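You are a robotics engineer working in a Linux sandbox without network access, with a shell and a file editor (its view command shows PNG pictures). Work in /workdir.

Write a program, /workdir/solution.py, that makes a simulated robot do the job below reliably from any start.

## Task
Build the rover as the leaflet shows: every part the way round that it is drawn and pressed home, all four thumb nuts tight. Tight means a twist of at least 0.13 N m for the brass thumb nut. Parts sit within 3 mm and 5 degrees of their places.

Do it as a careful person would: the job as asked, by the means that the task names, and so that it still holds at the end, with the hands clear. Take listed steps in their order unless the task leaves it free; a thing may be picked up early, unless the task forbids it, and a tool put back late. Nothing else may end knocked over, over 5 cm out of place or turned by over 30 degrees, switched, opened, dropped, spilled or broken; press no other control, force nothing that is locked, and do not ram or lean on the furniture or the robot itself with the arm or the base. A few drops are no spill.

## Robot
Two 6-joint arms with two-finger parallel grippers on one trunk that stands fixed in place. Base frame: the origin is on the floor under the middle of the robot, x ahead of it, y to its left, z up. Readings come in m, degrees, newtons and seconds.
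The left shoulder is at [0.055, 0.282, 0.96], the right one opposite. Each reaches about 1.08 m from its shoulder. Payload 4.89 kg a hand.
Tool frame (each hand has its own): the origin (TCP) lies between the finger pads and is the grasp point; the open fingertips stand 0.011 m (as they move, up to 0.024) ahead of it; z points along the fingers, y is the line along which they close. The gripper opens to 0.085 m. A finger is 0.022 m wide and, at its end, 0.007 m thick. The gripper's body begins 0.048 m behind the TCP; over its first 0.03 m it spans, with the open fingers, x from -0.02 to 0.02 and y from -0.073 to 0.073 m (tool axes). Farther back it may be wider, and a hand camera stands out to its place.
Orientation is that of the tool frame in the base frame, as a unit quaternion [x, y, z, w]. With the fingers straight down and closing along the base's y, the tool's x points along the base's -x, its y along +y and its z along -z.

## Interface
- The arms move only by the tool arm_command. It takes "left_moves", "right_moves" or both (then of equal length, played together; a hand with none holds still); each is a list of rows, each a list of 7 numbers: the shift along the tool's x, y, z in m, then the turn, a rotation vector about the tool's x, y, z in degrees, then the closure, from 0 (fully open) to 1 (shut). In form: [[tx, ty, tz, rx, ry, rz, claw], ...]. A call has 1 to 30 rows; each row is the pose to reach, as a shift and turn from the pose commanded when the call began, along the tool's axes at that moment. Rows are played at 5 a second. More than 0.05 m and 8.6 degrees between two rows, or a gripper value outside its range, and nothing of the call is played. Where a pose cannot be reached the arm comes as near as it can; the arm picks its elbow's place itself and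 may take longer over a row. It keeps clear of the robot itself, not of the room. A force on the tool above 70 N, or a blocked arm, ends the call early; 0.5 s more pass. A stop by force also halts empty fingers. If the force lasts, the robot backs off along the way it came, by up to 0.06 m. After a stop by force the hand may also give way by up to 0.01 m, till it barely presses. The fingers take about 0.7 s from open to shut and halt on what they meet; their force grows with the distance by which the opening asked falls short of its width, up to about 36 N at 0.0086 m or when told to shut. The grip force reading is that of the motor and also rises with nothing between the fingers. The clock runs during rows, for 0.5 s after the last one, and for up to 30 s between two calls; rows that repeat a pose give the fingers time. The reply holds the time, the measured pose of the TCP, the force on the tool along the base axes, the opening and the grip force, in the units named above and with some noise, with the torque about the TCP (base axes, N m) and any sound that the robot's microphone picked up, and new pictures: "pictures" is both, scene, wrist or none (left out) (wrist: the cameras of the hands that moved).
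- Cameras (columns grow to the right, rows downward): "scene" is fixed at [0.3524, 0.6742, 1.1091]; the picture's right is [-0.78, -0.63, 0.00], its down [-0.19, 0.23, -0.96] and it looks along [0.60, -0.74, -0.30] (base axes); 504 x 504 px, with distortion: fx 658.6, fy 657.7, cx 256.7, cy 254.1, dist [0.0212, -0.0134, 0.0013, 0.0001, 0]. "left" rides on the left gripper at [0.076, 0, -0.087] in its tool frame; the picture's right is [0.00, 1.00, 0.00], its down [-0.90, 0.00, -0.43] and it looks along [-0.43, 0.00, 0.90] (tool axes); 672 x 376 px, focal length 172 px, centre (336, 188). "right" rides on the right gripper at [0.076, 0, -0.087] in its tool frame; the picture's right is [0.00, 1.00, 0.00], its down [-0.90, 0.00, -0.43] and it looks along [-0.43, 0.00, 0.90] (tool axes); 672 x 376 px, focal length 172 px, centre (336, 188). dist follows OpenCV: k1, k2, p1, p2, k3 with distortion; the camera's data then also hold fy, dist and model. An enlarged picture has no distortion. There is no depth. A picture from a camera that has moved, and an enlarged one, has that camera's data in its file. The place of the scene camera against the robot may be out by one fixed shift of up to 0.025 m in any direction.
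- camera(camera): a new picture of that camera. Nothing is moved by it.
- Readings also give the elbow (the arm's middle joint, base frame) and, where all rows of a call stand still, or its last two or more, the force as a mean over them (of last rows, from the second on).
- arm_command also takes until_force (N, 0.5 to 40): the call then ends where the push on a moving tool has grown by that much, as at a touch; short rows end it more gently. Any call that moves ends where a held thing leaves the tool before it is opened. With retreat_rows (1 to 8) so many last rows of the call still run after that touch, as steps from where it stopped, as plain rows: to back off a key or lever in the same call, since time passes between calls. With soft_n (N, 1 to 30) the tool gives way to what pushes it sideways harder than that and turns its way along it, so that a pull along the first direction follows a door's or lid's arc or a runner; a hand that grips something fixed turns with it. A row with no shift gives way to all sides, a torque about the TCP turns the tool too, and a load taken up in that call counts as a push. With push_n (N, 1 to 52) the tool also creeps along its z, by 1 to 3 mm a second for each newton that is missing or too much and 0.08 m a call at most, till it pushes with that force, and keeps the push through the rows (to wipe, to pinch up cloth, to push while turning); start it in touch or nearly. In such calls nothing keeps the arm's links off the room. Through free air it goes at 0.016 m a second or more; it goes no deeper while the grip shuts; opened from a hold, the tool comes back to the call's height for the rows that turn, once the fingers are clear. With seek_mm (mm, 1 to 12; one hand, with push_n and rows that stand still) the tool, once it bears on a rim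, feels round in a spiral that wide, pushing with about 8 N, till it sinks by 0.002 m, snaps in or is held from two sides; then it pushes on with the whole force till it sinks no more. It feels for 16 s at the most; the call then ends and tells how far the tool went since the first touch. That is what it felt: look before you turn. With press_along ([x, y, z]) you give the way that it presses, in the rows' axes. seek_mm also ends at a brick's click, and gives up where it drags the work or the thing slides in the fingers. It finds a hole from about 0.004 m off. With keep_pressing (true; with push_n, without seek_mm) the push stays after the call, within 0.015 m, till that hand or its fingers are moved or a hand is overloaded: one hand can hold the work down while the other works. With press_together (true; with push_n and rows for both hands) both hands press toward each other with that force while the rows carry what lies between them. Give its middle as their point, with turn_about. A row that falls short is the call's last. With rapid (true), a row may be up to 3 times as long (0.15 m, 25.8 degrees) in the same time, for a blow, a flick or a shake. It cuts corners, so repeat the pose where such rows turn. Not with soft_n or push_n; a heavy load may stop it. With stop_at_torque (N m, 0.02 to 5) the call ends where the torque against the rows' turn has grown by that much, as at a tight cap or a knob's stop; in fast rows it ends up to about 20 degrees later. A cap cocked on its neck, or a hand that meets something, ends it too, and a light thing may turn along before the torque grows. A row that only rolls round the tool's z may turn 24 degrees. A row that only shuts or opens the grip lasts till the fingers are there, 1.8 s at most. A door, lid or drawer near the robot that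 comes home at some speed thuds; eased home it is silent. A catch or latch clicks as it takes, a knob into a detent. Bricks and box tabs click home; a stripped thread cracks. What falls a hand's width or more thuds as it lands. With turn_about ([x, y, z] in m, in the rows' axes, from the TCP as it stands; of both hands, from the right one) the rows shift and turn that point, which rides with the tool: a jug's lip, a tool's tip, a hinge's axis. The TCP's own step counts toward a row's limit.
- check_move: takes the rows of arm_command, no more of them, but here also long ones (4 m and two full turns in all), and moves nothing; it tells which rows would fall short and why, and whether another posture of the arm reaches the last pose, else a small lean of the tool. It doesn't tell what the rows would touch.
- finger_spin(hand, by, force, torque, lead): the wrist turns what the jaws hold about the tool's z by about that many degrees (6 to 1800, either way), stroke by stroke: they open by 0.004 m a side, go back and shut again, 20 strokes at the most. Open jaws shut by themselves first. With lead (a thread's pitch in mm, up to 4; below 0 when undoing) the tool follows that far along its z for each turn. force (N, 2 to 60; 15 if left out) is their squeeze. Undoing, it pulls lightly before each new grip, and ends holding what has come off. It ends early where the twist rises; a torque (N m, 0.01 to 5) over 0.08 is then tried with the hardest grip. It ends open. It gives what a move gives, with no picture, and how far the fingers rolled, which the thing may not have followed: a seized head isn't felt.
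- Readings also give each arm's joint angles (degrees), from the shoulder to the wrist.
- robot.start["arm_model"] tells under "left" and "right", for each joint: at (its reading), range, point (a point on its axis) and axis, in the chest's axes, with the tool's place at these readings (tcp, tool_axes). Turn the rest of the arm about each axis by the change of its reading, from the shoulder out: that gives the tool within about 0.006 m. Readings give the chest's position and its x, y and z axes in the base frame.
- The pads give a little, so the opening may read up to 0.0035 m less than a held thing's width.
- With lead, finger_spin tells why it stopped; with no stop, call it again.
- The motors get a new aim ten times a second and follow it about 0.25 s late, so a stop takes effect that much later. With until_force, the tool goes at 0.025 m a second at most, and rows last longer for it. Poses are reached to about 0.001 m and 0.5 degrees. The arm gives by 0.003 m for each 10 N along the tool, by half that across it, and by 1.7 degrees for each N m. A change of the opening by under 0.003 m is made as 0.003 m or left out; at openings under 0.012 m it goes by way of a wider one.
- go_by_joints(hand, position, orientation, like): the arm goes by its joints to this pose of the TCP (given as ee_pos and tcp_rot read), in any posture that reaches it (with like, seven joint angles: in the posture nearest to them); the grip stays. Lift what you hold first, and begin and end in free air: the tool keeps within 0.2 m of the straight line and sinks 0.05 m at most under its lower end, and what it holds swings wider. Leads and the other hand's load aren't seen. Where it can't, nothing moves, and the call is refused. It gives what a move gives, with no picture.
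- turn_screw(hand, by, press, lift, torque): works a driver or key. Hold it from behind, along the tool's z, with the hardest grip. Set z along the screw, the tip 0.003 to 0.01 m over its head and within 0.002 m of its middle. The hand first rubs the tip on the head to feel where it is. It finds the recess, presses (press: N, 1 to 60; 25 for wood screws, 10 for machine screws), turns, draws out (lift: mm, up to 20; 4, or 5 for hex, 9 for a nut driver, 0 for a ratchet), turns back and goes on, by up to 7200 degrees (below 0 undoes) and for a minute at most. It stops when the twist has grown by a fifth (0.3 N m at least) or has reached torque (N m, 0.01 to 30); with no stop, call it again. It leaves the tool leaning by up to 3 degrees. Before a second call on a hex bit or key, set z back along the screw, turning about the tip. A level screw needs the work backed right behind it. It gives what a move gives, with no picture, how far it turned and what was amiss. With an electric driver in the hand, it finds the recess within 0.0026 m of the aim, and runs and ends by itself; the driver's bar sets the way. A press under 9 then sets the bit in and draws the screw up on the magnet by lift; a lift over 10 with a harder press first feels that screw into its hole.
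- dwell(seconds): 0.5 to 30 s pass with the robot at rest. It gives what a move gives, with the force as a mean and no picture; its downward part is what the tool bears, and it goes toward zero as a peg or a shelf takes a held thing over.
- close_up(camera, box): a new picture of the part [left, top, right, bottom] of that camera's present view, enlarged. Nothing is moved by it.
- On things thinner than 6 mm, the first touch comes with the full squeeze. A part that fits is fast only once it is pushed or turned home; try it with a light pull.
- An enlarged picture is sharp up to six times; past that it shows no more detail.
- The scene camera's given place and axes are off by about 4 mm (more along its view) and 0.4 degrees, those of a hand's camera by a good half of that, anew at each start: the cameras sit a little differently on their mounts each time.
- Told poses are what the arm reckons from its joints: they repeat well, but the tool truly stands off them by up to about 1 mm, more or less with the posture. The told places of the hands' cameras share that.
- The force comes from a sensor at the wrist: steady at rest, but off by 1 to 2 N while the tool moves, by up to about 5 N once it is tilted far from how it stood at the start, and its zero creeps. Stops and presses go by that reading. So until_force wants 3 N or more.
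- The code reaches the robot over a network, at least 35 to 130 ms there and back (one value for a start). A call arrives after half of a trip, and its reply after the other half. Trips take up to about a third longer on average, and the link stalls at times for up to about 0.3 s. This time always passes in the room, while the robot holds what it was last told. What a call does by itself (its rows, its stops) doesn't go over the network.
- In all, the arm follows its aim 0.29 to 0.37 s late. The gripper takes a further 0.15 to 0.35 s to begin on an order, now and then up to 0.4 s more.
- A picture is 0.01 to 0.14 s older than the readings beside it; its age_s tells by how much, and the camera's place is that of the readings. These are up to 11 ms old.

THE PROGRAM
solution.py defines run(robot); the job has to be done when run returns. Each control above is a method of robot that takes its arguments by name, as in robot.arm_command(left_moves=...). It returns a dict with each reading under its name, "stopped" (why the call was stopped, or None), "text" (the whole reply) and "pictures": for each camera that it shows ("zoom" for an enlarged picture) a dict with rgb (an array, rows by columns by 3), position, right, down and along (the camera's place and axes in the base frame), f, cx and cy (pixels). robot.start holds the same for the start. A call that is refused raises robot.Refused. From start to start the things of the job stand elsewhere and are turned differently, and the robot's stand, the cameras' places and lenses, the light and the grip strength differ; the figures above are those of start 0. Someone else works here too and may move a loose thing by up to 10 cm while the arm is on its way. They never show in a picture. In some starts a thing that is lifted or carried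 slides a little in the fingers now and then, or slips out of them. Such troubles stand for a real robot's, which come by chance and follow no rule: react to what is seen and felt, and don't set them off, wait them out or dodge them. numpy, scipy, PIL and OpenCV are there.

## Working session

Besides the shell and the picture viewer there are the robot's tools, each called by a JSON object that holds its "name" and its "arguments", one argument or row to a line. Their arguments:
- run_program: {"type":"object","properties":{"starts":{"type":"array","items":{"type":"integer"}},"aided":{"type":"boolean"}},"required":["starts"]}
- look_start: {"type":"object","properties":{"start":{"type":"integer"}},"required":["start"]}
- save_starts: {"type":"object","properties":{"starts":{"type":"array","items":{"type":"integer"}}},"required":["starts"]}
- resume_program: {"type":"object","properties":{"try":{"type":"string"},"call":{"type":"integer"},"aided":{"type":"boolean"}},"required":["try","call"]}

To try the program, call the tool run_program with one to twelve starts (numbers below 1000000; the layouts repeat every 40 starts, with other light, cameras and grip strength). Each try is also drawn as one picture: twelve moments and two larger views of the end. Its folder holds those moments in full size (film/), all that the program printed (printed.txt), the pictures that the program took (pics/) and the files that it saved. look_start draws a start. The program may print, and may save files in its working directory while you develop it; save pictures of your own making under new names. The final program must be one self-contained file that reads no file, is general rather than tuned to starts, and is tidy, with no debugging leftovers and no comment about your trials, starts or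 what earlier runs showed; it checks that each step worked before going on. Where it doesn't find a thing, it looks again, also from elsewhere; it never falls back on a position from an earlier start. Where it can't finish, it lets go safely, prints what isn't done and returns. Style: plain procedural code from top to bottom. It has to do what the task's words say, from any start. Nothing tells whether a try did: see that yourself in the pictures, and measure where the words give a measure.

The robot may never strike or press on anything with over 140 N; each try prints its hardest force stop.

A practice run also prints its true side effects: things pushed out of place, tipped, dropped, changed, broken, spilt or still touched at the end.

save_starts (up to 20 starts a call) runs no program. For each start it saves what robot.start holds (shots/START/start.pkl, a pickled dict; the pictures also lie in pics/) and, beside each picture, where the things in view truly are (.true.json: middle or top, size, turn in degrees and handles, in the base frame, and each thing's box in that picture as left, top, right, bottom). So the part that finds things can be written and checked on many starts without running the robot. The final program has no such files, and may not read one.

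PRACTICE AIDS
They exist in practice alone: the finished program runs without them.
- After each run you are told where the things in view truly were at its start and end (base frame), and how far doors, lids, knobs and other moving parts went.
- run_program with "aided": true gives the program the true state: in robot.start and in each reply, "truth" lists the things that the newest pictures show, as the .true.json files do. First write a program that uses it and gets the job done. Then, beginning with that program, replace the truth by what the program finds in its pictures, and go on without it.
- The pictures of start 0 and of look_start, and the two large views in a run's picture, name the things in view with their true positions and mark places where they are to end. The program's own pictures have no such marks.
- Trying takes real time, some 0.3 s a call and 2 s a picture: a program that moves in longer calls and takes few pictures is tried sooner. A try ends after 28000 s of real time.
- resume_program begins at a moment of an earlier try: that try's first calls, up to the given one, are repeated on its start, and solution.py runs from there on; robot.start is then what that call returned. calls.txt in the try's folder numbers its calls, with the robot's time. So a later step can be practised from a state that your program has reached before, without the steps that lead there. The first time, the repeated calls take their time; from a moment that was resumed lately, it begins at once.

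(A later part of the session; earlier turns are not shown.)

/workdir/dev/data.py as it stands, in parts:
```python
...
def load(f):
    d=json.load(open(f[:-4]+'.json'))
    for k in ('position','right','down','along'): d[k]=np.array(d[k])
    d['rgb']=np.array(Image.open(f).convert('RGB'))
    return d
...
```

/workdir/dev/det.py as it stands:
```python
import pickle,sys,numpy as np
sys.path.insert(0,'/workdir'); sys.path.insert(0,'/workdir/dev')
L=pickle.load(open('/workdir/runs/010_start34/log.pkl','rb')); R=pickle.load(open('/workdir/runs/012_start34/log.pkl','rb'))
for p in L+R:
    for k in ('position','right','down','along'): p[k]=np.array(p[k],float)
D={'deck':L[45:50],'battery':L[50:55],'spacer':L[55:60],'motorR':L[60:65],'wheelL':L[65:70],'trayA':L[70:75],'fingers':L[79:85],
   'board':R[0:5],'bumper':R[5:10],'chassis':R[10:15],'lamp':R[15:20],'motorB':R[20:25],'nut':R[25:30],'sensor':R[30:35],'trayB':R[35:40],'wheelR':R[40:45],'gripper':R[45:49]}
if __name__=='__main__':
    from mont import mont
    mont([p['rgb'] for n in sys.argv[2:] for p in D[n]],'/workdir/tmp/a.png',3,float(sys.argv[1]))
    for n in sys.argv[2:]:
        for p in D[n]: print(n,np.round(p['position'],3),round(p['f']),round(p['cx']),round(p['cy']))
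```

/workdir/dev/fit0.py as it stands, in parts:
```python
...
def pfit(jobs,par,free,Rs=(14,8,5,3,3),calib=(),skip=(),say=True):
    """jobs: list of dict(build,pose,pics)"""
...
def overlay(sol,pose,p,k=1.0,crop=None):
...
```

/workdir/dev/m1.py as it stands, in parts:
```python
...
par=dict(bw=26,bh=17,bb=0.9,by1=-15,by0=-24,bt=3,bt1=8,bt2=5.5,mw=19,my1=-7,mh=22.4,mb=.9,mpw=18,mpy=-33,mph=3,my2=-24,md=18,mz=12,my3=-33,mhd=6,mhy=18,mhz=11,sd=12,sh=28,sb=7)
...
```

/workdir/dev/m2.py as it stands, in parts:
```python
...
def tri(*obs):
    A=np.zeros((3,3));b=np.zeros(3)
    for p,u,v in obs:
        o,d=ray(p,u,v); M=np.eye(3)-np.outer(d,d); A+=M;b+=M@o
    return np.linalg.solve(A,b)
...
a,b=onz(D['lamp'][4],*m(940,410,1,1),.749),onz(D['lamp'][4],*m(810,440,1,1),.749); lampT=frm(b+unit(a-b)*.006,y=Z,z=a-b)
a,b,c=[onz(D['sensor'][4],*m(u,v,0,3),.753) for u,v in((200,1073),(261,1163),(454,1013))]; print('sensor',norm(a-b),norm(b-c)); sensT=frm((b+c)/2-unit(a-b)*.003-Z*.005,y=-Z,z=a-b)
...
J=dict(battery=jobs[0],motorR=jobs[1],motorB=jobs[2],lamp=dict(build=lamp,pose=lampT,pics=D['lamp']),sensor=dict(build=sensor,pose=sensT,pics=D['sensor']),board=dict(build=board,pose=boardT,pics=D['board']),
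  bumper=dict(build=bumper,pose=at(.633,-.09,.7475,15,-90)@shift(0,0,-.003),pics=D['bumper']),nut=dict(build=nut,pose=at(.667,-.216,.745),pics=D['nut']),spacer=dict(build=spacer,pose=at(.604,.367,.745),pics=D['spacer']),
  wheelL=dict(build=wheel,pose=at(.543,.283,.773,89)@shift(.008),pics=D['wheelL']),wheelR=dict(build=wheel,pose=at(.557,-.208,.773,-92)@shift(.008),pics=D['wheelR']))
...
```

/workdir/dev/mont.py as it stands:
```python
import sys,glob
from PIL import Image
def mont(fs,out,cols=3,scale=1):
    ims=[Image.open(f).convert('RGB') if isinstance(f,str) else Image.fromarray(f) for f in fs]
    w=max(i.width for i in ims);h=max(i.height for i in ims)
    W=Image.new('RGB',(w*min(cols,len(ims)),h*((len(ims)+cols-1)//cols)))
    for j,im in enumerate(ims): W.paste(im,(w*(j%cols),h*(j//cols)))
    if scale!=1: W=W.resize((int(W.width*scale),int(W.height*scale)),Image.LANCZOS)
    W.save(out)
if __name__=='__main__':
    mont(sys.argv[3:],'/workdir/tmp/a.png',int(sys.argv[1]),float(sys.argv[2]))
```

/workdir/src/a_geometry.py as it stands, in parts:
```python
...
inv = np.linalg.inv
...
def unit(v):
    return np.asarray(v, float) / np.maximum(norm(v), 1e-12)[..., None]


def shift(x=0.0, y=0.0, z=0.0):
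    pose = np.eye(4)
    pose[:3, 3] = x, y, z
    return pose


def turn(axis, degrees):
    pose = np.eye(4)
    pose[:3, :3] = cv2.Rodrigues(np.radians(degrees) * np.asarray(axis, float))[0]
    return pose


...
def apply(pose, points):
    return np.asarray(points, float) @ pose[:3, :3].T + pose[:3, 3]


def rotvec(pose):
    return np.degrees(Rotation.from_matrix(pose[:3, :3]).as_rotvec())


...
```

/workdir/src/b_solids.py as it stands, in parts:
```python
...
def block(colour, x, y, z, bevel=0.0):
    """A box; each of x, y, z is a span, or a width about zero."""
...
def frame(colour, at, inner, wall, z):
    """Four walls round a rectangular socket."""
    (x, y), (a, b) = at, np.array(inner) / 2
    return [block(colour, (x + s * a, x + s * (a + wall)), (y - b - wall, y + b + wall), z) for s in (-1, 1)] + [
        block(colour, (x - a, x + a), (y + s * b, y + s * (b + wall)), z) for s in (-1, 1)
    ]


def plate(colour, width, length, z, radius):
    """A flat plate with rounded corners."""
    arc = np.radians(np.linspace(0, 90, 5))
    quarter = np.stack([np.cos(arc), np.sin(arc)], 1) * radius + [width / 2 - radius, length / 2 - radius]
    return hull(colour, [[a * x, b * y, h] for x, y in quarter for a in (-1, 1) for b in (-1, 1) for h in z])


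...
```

View /workdir/tmp/a.png

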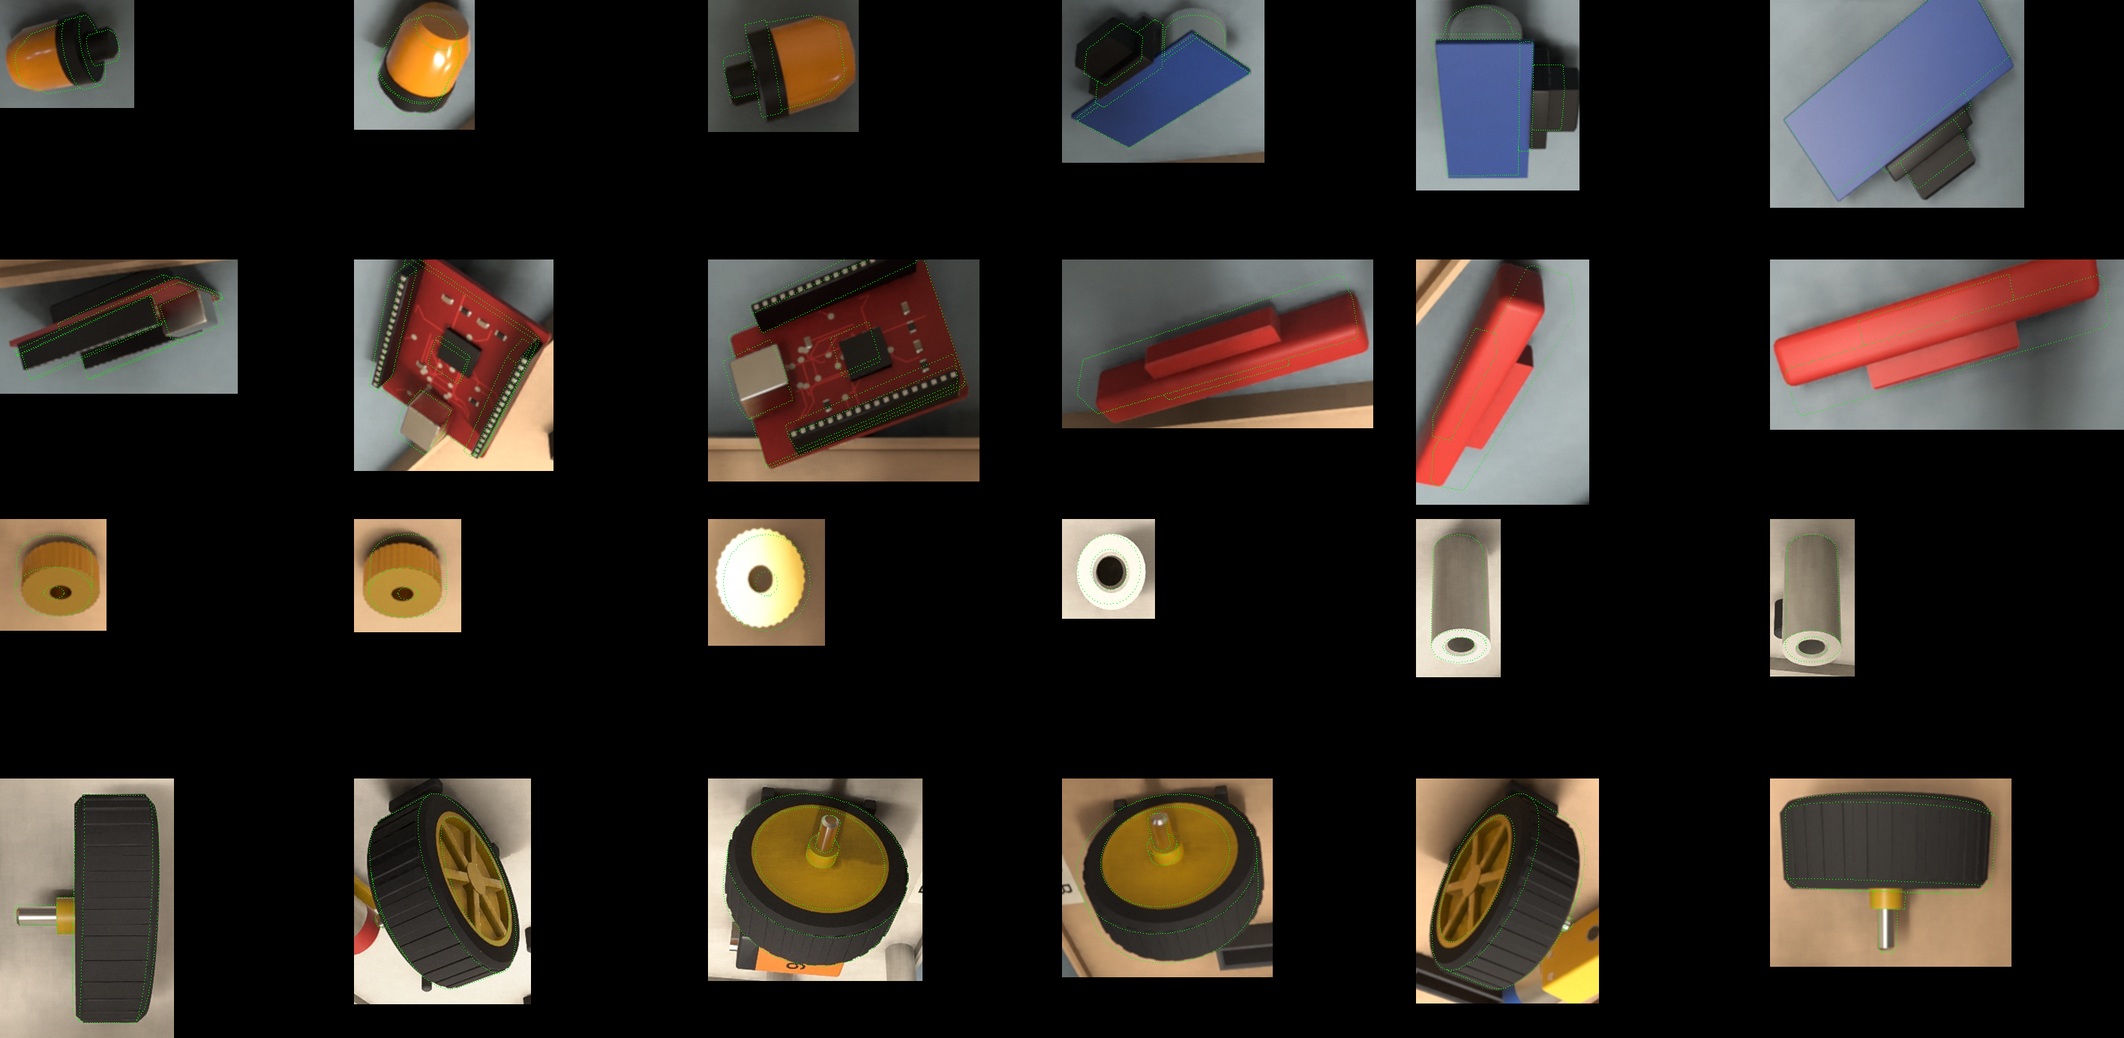

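```bash
cd /workdir/dev; sed -i 's/at(.633,-.09,.7475,15,-90)/at(.632,-.091,.7475,15,90)/' m2.py; cat > m3.py <<'E'
from m2 import *
CAM['left']=shift(-.0026,-.0007,.002)@turn(unit([.25,.46,-.08]),.53); CAM['right']=shift(.0019,.0026,.0003)@turn(unit([.28,-.35,-.11]),.46)
par.update(sz=23,lz3=21,lz2=16,lfd=17.5,dc0=1,dc1=12,wrd=42,ww=10.3,wd0=52,sb=5.5)
for k in J: pfit([J[k]],par,[],Rs=(20,12,8),say=False)
groups={'b':['battery'],'m':['motorR','motorB'],'l':['lamp'],'s':['sensor'],'d':['board'],'u':['bumper'],'n':['nut'],'w':['wheelL','wheelR']}
for rep in range(2):
  for g,names in groups.items():
    free=[k for k in par if k[0]==g and k not in('sd','sh','sb')]
    if rep: print(names)
    pfit([J[n] for n in names],par,free,Rs=(10,8,5,3,3) if rep==0 else (5,3,3),say=rep)
  pfit([J['spacer']],par,['sd','sh','sb'],Rs=(5,3,3),say=rep)
  pfit(list(J.values()),par,[],Rs=(4,3),calib=('left','right'),say=False); print(np.round(CAM['left'][:3,3]*1e3,2),np.round(rotvec(CAM['left']),2),np.round(CAM['right'][:3,3]*1e3,2),np.round(rotvec(CAM['right']),2))
pickle.dump((par,{k:j['pose'] for k,j in J.items()},dict(CAM)),open('../tmp/fit1.pkl','wb'))
js=[J[k] for k in ('battery','lamp','sensor','board','bumper','nut','wheelL')]
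mont([overlay(j['build'](par),j['pose'],p,1,14) for j in js for p in j['pics']],'/workdir/tmp/a.png',5,.8)
E
time python m3.py
```

```text
sensor 0.019657212187756918 0.044442343490387094
board 0.04204301291273732 0.056793175053935316
[-1.82 -1.14  2.09] [ 0.16  0.22 -0.15] [ 0.98  3.   -0.06] [ 0.3  -0.11 -0.02]
['battery']
med|r| 0.30 in1px 0.87 bw=26.11(0.04) bh=16.86(0.07) bb=1.04(0.05) by1=-12.57(0.03) by0=-20.89(0.04) bt=3.27(0.04) bt1=7.81(0.16) bt2=5.09(0.22)
 pose [542.2 359.9 745.2] [90.64  0.1  -0.31]
['motorR', 'motorB']
med|r| 0.31 in1px 0.85 mw=18.91(0.04) my1=-8.94(0.05) mh=22.64(0.10) mb=1.01(0.06) mpw=19.07(0.13) mpy=-32.90(0.10) mph=2.85(0.17) my2=-24.04(0.04) md=18.61(0.04) mz=11.98(0.07) my3=-33.00(0.05) mhd=5.57(0.09) mhy=19.84(0.08) mhz=10.85(0.09)
 pose [528.4 241.9 744.8] [ 9.074e+01 -4.000e-02 -2.000e-02]
 pose [ 593.2 -159.8  745.2] [8.23e+01 6.00e-02 1.84e+00]
['lamp']
med|r| 0.34 in1px 0.78 lp=6.25(0.06) lpd=7.76(0.06) lfd=17.76(0.06) lf=4.95(0.03) ld1=16.99(0.07) lz2=16.05(0.15) ld2=16.56(0.07) lz3=20.63(0.04) ld3=12.13(0.10)
 pose [ 719.3 -366.9  749.5] [120.92  85.02 164.08]
['sensor']
med|r| 0.41 in1px 0.72 spw=14.54(0.12) spt=7.51(0.11) sp=7.00(0.05) sfw=20.56(0.10) sft=12.99(0.12) sf=3.74(0.04) sw=44.74(0.04) sy0=-5.30(0.06) sy1=-4.13(0.06) sz=23.94(0.04) sed=16.18(0.08) sy2=8.19(0.08) sex=12.95(0.04) sez=13.96(0.05)
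 pose [506.1 -59.3 748.3] [  43.39  -89.55 -171.96]
['board']
med|r| 0.60 in1px 0.65 dw=42.41(0.06) dl=58.18(0.04) dt=1.67(0.04) dpw=10.25(0.89) dpl=41.33(0.62) dp=4.84(0.14) duw=12.18(0.11) du0=-30.01(0.06) du1=-16.18(0.07) duz=11.59(0.07) dcw=12.83(0.08) dc0=0.00(0.05) dc1=12.05(0.06) dcz=2.41(0.08) dh0=18.48(0.02) dh1=20.45(0.02) dhy0=-20.06(0.06) dhy1=26.16(0.06) dhz=10.27(0.04)
 pose [ 591.9 -358.9  751.1] [ 1.0857e+02  3.0000e-02 -3.2760e+01]
['bumper']
med|r| 0.42 in1px 0.74 ul=83.84(0.10) uw=16.44(0.19) uh=11.80(0.04) ub=1.75(0.11) utl=39.94(0.11) utw=8.35(0.08) ut=6.11(0.04)
 pose [633.5 -87.7 747.6] [-163.15   86.04  178.09]
['nut']
med|r| 0.53 in1px 0.68 nd=19.84(0.04) nh=10.36(0.07) nb=5.46(0.05)
 pose [ 668.5 -216.7  745.6] [-0.16  0.05  0.37]
['wheelL', 'wheelR']
med|r| 0.36 in1px 0.81 ww=9.96(0.03) wd0=52.28(0.10) ww1=7.76(0.05) wd=56.02(0.04) wr=9.64(1.00) wr2=9.96(1.00) wrd=42.37(1.00) wh=15.06(0.05) whd=9.18(0.08) wa=26.05(0.04) wad=5.05(0.07)
 pose [542.9 291.2 772.6] [9.056e+01 3.220e+00 9.000e-02]
 pose [ 558.4 -216.3  773.1] [-90.28   2.57  -0.15]
med|r| 0.41 in1px 0.76 sd=12.90(0.03) sh=27.64(0.06) sb=5.73(0.05)
 pose [604.  367.6 744.8] [8.23 0.14 0.18]
[-1.7  -1.33  2.09] [ 0.1   0.19 -0.16] [ 0.68  2.95 -0.24] [ 0.25 -0.03 -0.  ]
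real	0m15.364s
user	0m14.460s
sys	0m1.076s
```

View /workdir/tmp/a.png

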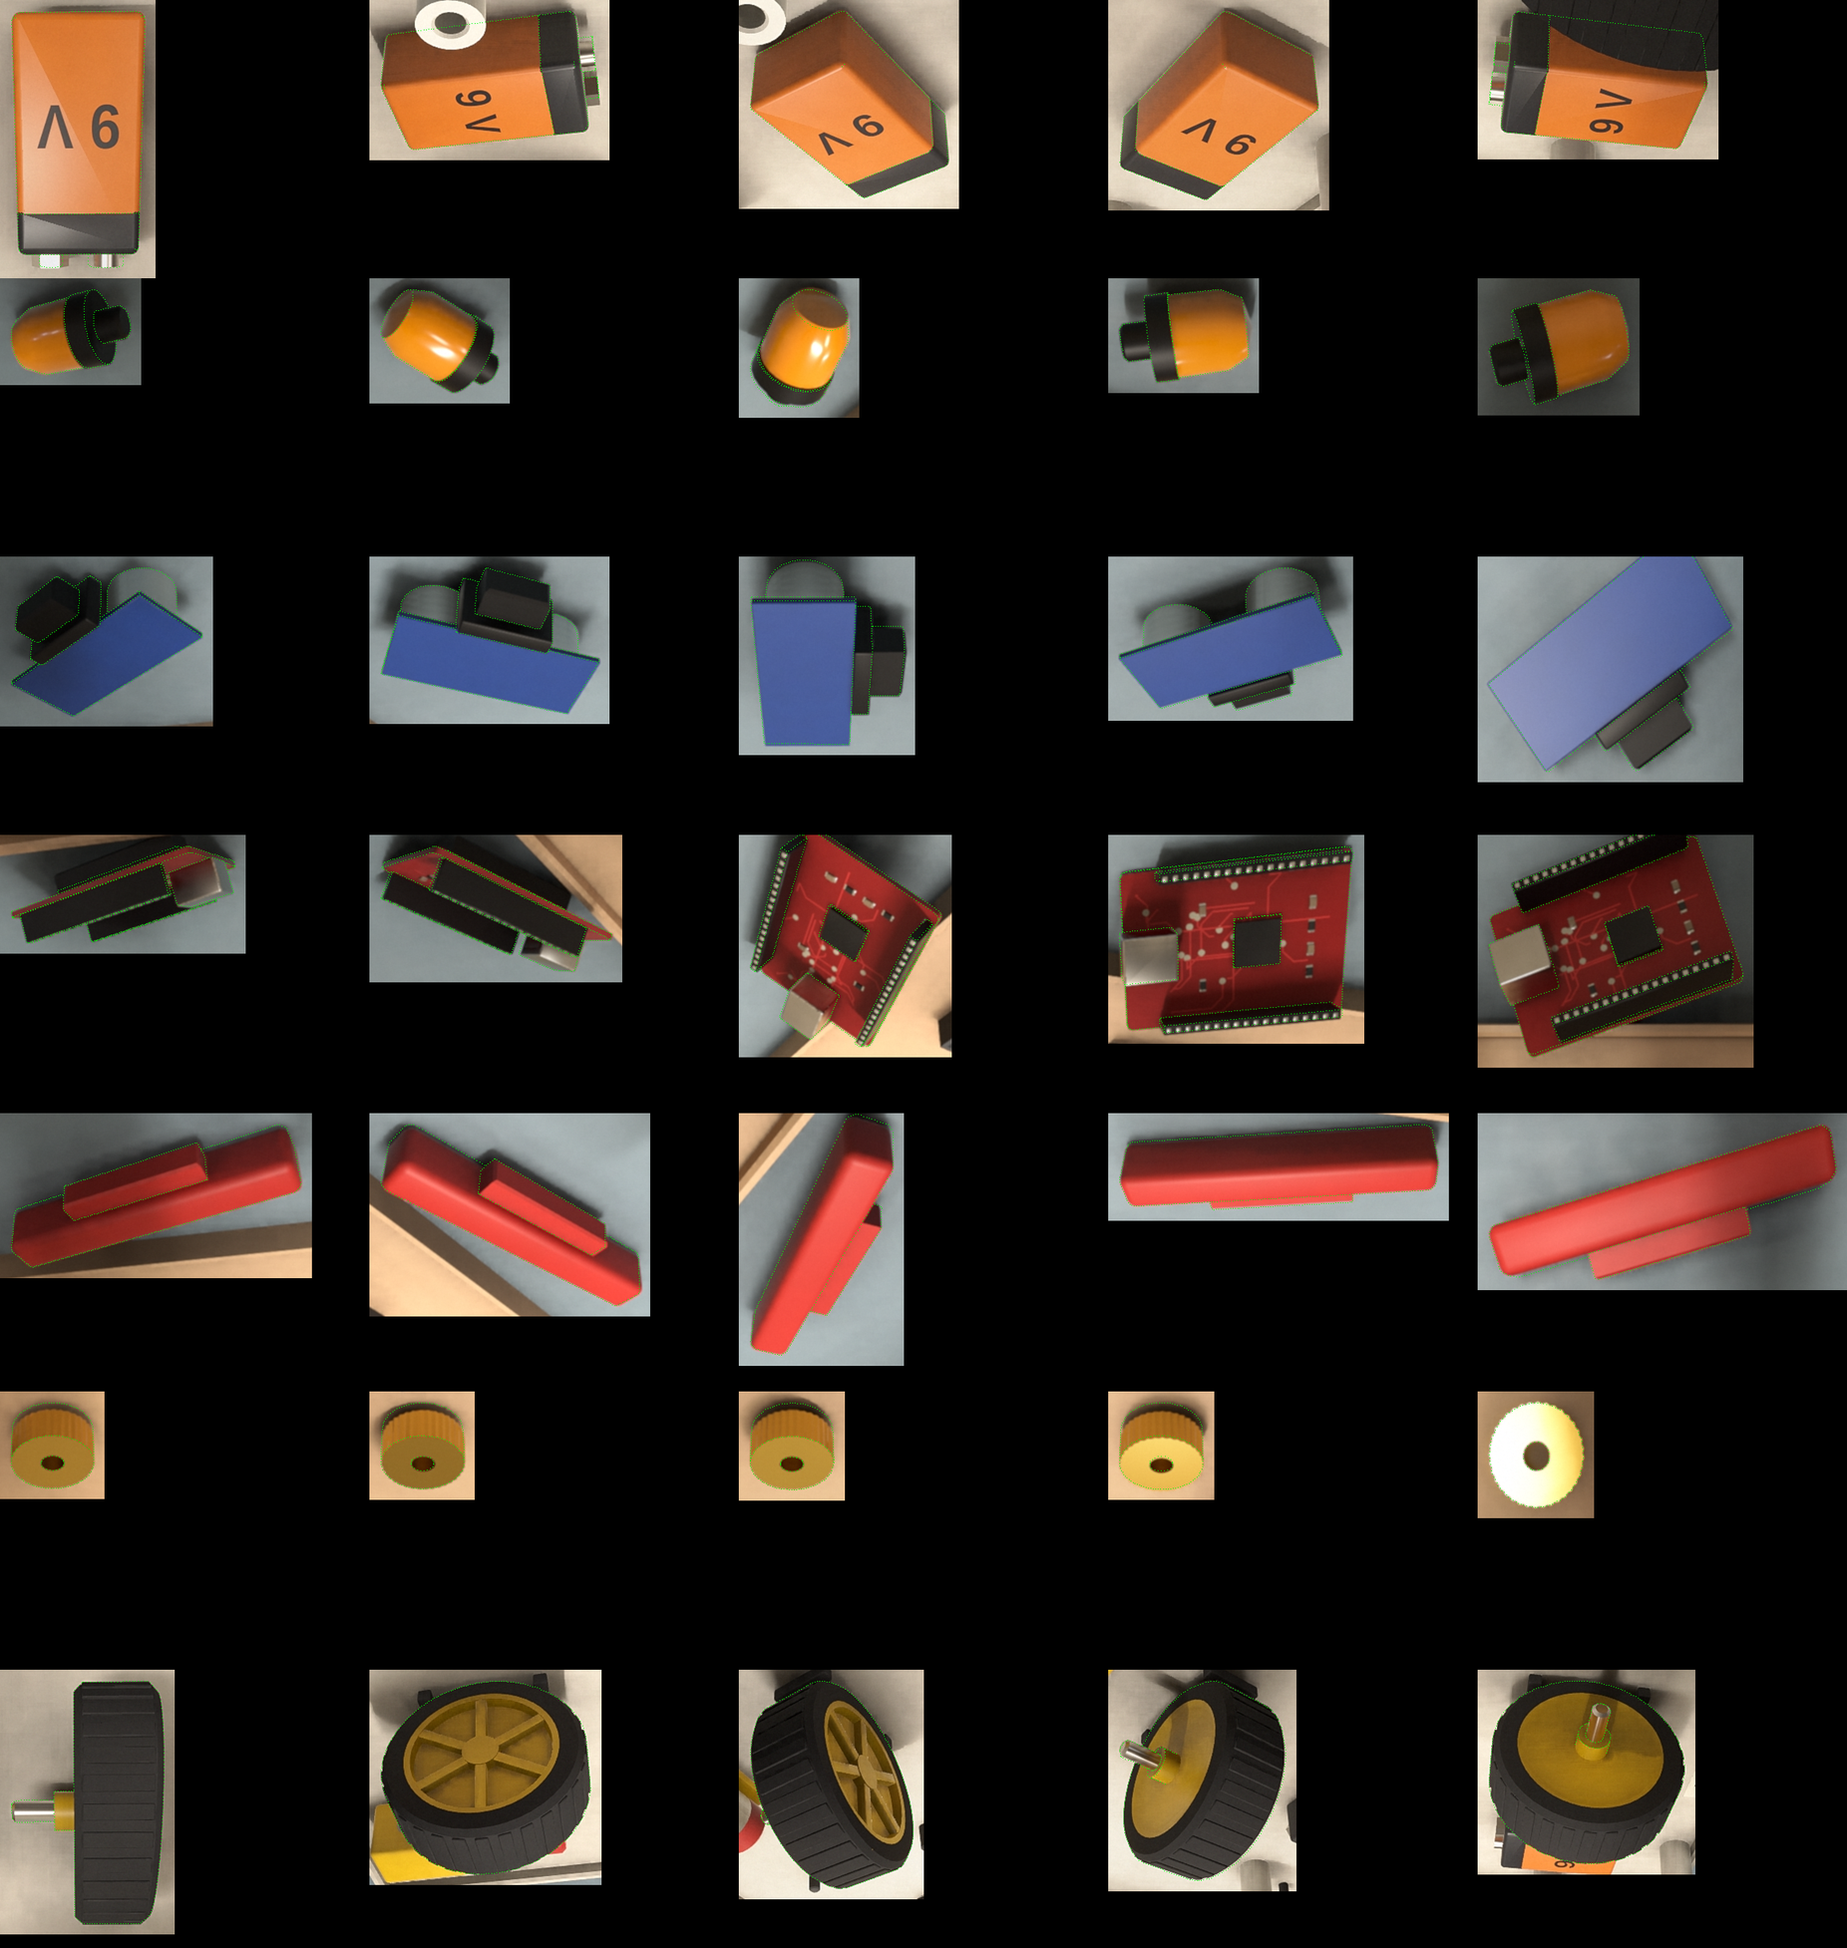

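```bash
cd /workdir/dev; cat > m4.py <<'E'
from m2 import *
par,poses,C0=pickle.load(open('../tmp/fit1.pkl','rb')); CAM.update(C0)
def rect(p,T,xr,yr,z,res=0.25,grid=10):
    xs=np.arange(xr[0],xr[1],res); ys=np.arange(yr[1],yr[0],-res); Xg,Yg=np.meshgrid(xs,ys)
    uv=px(p,cam(p),apply(T,np.stack([Xg,Yg,0*Xg+z],-1).reshape(-1,3)*1e-3)).reshape(*Xg.shape,2).astype(np.float32)-.5
    im=cv2.remap(p['rgb'],uv[...,0],uv[...,1],cv2.INTER_CUBIC)
    for x in range(int(np.ceil(xr[0]/grid))*grid,int(xr[1]),grid):
        for y in range(int(np.ceil(yr[0]/grid))*grid,int(yr[1]),grid):
            u,v=int((x-xr[0])/res),int((yr[1]-y)/res)
            cv2.circle(im,(u,v),2 if (x%50==0 and y%50==0) else 1,(0,255,0) if (x%50 or y%50) else (255,0,255),-1)
    return im
if __name__=='__main__':
    mm=lambda u,v,c,r:(u-672*c,v-376*r)
    P=D['chassis']
    T=at(.649,.04,.74,-95)
    for nm,obs in (('red patch',[(0,419,133),(1,1097,205),(2,1685,240),(3,253,592),(4,923,628)]),('blue',[(0,407,223),(1,992,239),(2,1583,199),(3,263,498),(4,919,464)]),('post',[(0,244,198),(1,1032,167),(2,1778,225),(3,380,645),(4,1079,643)])):
        print(nm,apply(inv(T),tri(*[(P[i],*mm(u,v,i%3,i//3)) for i,u,v in obs]))*1e3)
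    mont([rect(P[4],T,(-65,65),(-100,100),17),rect(D['deck'][0],at(.712,.314,.757,12),(-65,65),(-100,100),3),D['deck'][1]['rgb'],D['deck'][3]['rgb']],'/workdir/tmp/a.png',4,.9)
E
python m4.py
```

```text
sensor 0.019657212187756918 0.044442343490387094
board 0.04204301291273732 0.056793175053935316
red patch [-42.77366967  48.75851335  17.94980966]
blue [41.40092204 49.66995909 18.27751252]
post [-36.74576126 -40.30618825  51.6103516 ]
```

View /workdir/tmp/a.png

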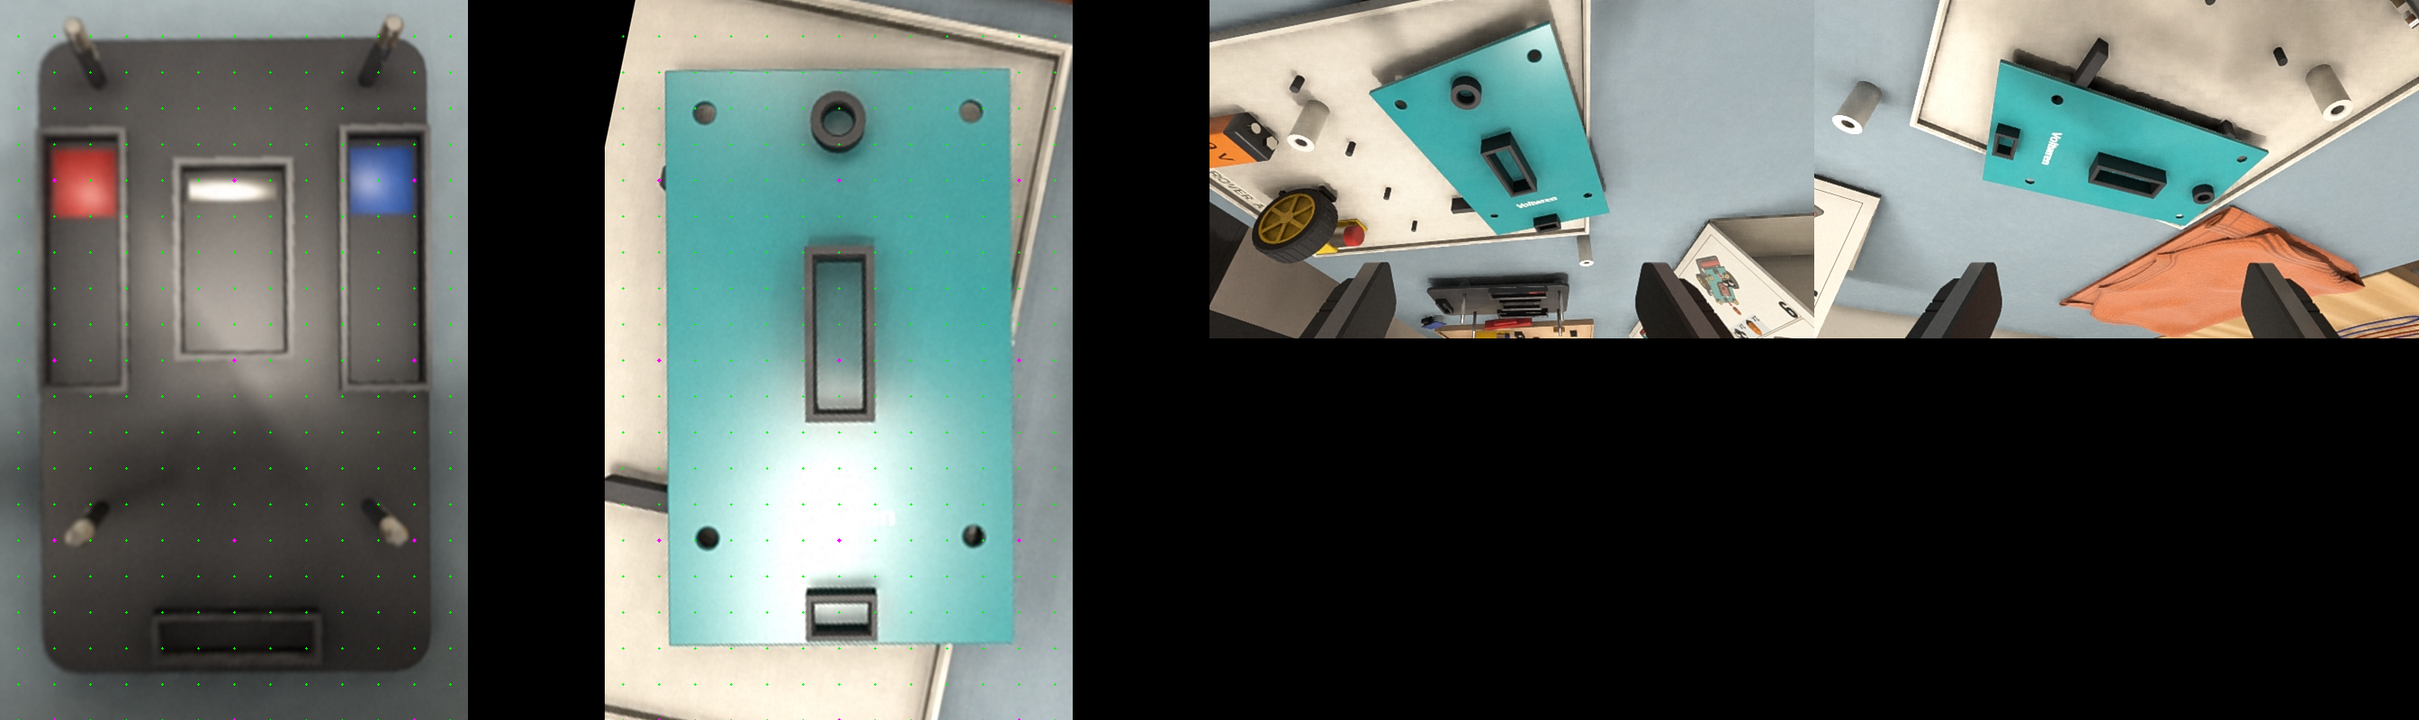

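```bash
cd /workdir/dev; cat > m5.py <<'E'
from m4 import *
def chassis(p):
    z=p['cz']; s=[plate('black',p['cw'],p['cl'],(z-p['ct'],z),p['cr'])]
    for k in(-1,1):
        s+=frame('dark',(k*p['cmx'],p['cmy']),(p['cmw'],p['cml']),p['cwall'],(z,p['cmz']))
        s.append(block('red' if k>0 else 'blue',(k*p['cmx']-p['cpw']/2,k*p['cmx']+p['cpw']/2),(p['cp0'],p['cp1']),(z,z+.3)))
        for y in (p['cy0'],p['cy1']): s.append(rod('steel',[(z,p['cpd']),(p['cpz']-.7,p['cpd']),(p['cpz'],p['cpd']-1.4)],2,(k*p['cpx'],y),12))
    s+=frame('dark',(0,p['cby']),(p['cbw'],p['cbl']),p['cwall'],(z,p['cbz']))+frame('dark',(0,p['cuy']),(p['cuw'],p['cul']),p['cuwall'],(z,p['cuz']))
    return s
def deck(p):
    t=3; s=[block('teal',p['ew'],p['el'],(t-p['et'],t))]
    for k in(-1,1):
        for y in (p['ey0'],p['ey1']): s.append(rod('black',[(t,p['ehd']),(t+.02,p['ehd'])],2,(k*p['ehx'],y)))
    s+=frame('black',(0,p['eby']),(p['ebw'],p['ebl']),p['ebwall'],(t,p['ebz']))+frame('black',(0,p['esy']),(p['esw'],p['esl']),p['eswall'],(t,p['esz']))
    s+=[rod('black',[(t,p['eld']),(p['elz'],p['eld'])],2,(0,p['ely'])),rod('x',[(p['elz'],p['eli']),(p['elz']+.02,p['eli'])],2,(0,p['ely']))]
    return s
par.update(cz=17,ct=3,cw=108,cl=176,cr=10,cmx=42,cmy=-28,cmw=20,cml=67,cwall=2,cmz=22,cpw=18,cp0=-58,cp1=-40,cy0=-77,cy1=41,cpd=5,cpz=53,cpx=37,cby=-28,cbw=27.5,cbl=50,cbz=22,cuy=77,cuw=41,cul=9,cuwall=2,cuz=23,
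  ew=96,el=160,et=3,ey0=-68.5,ey1=49.5,ehd=6.5,ehx=37,eby=-7,ebw=13,ebl=41,ebwall=2.5,ebz=14,esy=69,esw=15,esl=8,eswall=2,esz=10,eld=14,elz=10,ely=-65,eli=9)
J['chassis']=dict(build=chassis,pose=at(.6495,.0393,.74,85),pics=D['chassis']); J['deck']=dict(build=deck,pose=at(.712,.314,.757,192),pics=D['deck'])
if __name__=='__main__':
  for n,g in (('chassis','c'),('deck','e')):
    pfit([J[n]],par,[],Rs=(6,4,3),say=False)
    pfit([J[n]],par,[k for k in par if k[0]==g and k not in('cz',)],Rs=(4,3,3,2,2))
  mont([overlay(J[n]['build'](par),J[n]['pose'],p,k,8) for n,k in(('chassis',2),('deck',1.6)) for p in [J[n]['pics'][i] for i in(0,1,4)]],'/workdir/tmp/a.png',3,1)
  pickle.dump((par,{k:j['pose'] for k,j in J.items()},dict(CAM)),open('../tmp/fit2.pkl','wb'))
E
python m5.py
```

```text
sensor 0.019657212187756918 0.044442343490387094
board 0.04204301291273732 0.056793175053935316
med|r| 0.51 in1px 0.72 ct=4.08(0.16) cw=107.81(0.12) cl=176.06(0.12) cr=10.11(0.31) cmx=41.92(0.04) cmy=-26.40(0.09) cmw=22.18(0.12) cml=67.88(0.15) cwall=1.02(0.07) cmz=22.09(0.08) cpw=17.59(0.26) cp0=-57.45(0.17) cp1=-39.01(0.11) cy0=-76.48(0.11) cy1=42.00(0.10) cpd=4.05(0.09) cpz=54.25(0.12) cpx=37.02(0.06) cby=-27.03(0.10) cbw=28.74(0.13) cbl=51.59(0.19) cbz=21.52(0.10) cuy=77.19(0.08) cuw=37.16(0.32) cul=7.38(0.18) cuwall=3.25(0.11) cuz=22.35(0.13)
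 pose [650.5  40.2 739.7] [8.544e+01 1.000e-02 1.800e-01]
med|r| 0.29 in1px 0.89 ew=95.94(0.07) el=159.67(0.09) et=3.00(0.10) ey0=-68.21(0.07) ey1=50.05(0.08) ehd=5.92(0.06) ehx=37.00(0.04) eby=-6.06(0.09) ebw=12.49(0.13) ebl=40.45(0.22) ebwall=2.98(0.08) ebz=13.98(0.09) esy=69.97(0.08) esw=14.36(0.25) esl=7.55(0.25) eswall=2.40(0.13) esz=10.95(0.12) eld=14.64(0.14) elz=9.83(0.11) ely=-64.21(0.08) eli=8.33(0.15)
 pose [712.  314.4 756.6] [-1.6759e+02 -5.0000e-02 -1.3000e-01]
```

View /workdir/tmp/a.png

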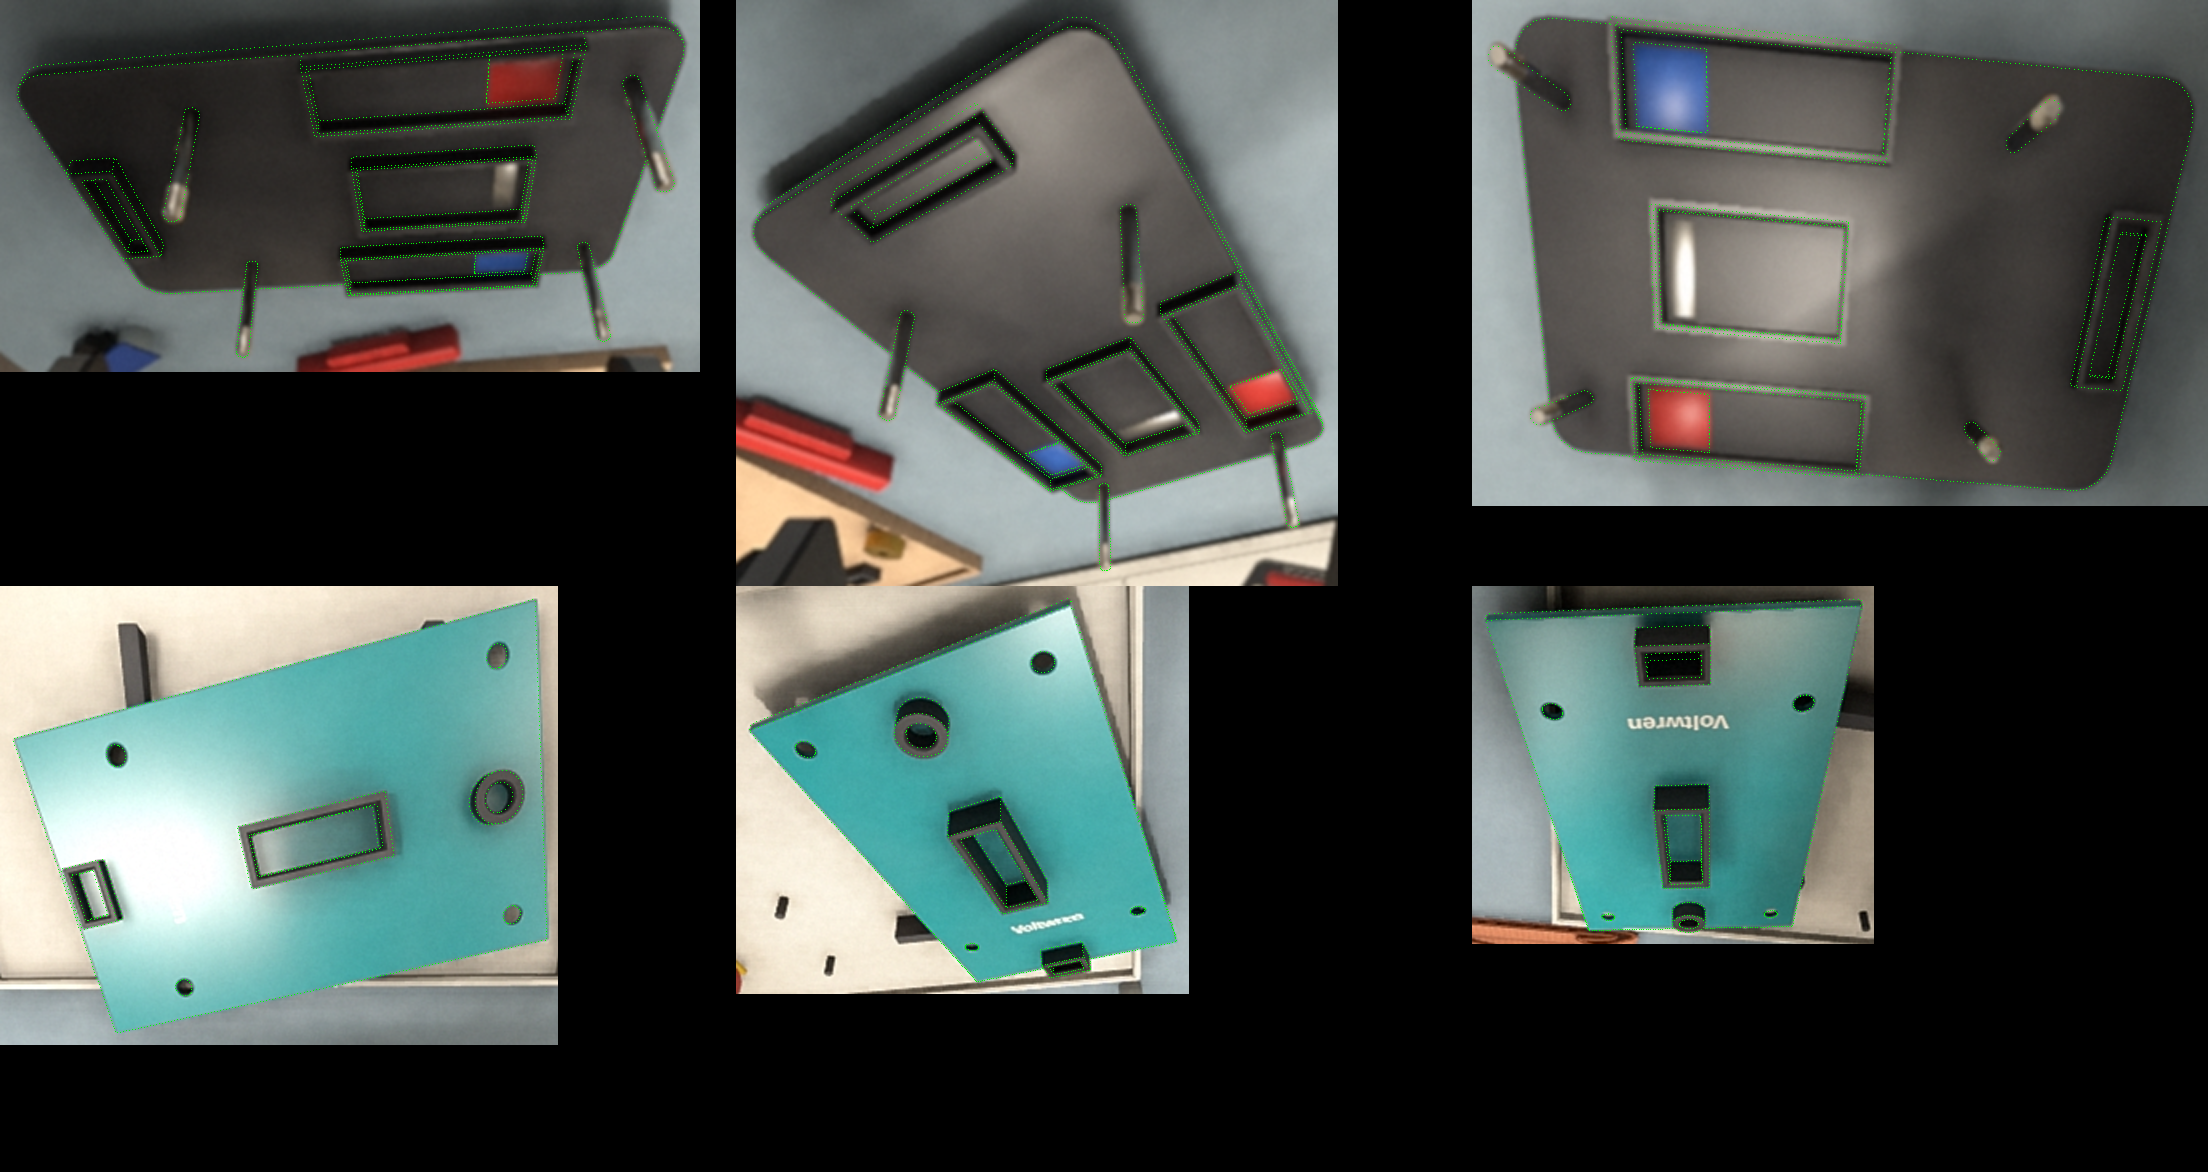

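```bash
cd /workdir
python dev/det.py 0.9 gripper fingers | head -4; python -c "
import sys; sys.path.insert(0,'dev')
from det import *
for p in D['gripper']: print(p.keys(),p['opening'],np.round(p['other'],3))" | head -8
```

```text
gripper [0.55  0.27  1.008] 257 337 171
gripper [0.55  0.271 1.008] 257 337 171
gripper [0.55  0.271 1.008] 257 337 171
gripper [0.55  0.271 1.008] 257 337 171
dict_keys(['position', 'right', 'down', 'along', 'f', 'cx', 'cy', 'age_s', 'rgb', 'hand', 'tcp', 'opening', 'name', 'other']) 0.0852 [[-1.    -0.004 -0.002  0.55 ]
 [-0.004  1.    -0.002 -0.03 ]
 [ 0.002 -0.002 -1.     0.949]
 [ 0.     0.     0.     1.   ]]
dict_keys(['position', 'right', 'down', 'along', 'f', 'cx', 'cy', 'age_s', 'rgb', 'hand', 'tcp', 'opening', 'name', 'other']) 0.026 [[-1.    -0.002 -0.002  0.55 ]
 [-0.002  1.    -0.002 -0.03 ]
 [ 0.002 -0.002 -1.     0.949]
 [ 0.     0.     0.     1.   ]]
```

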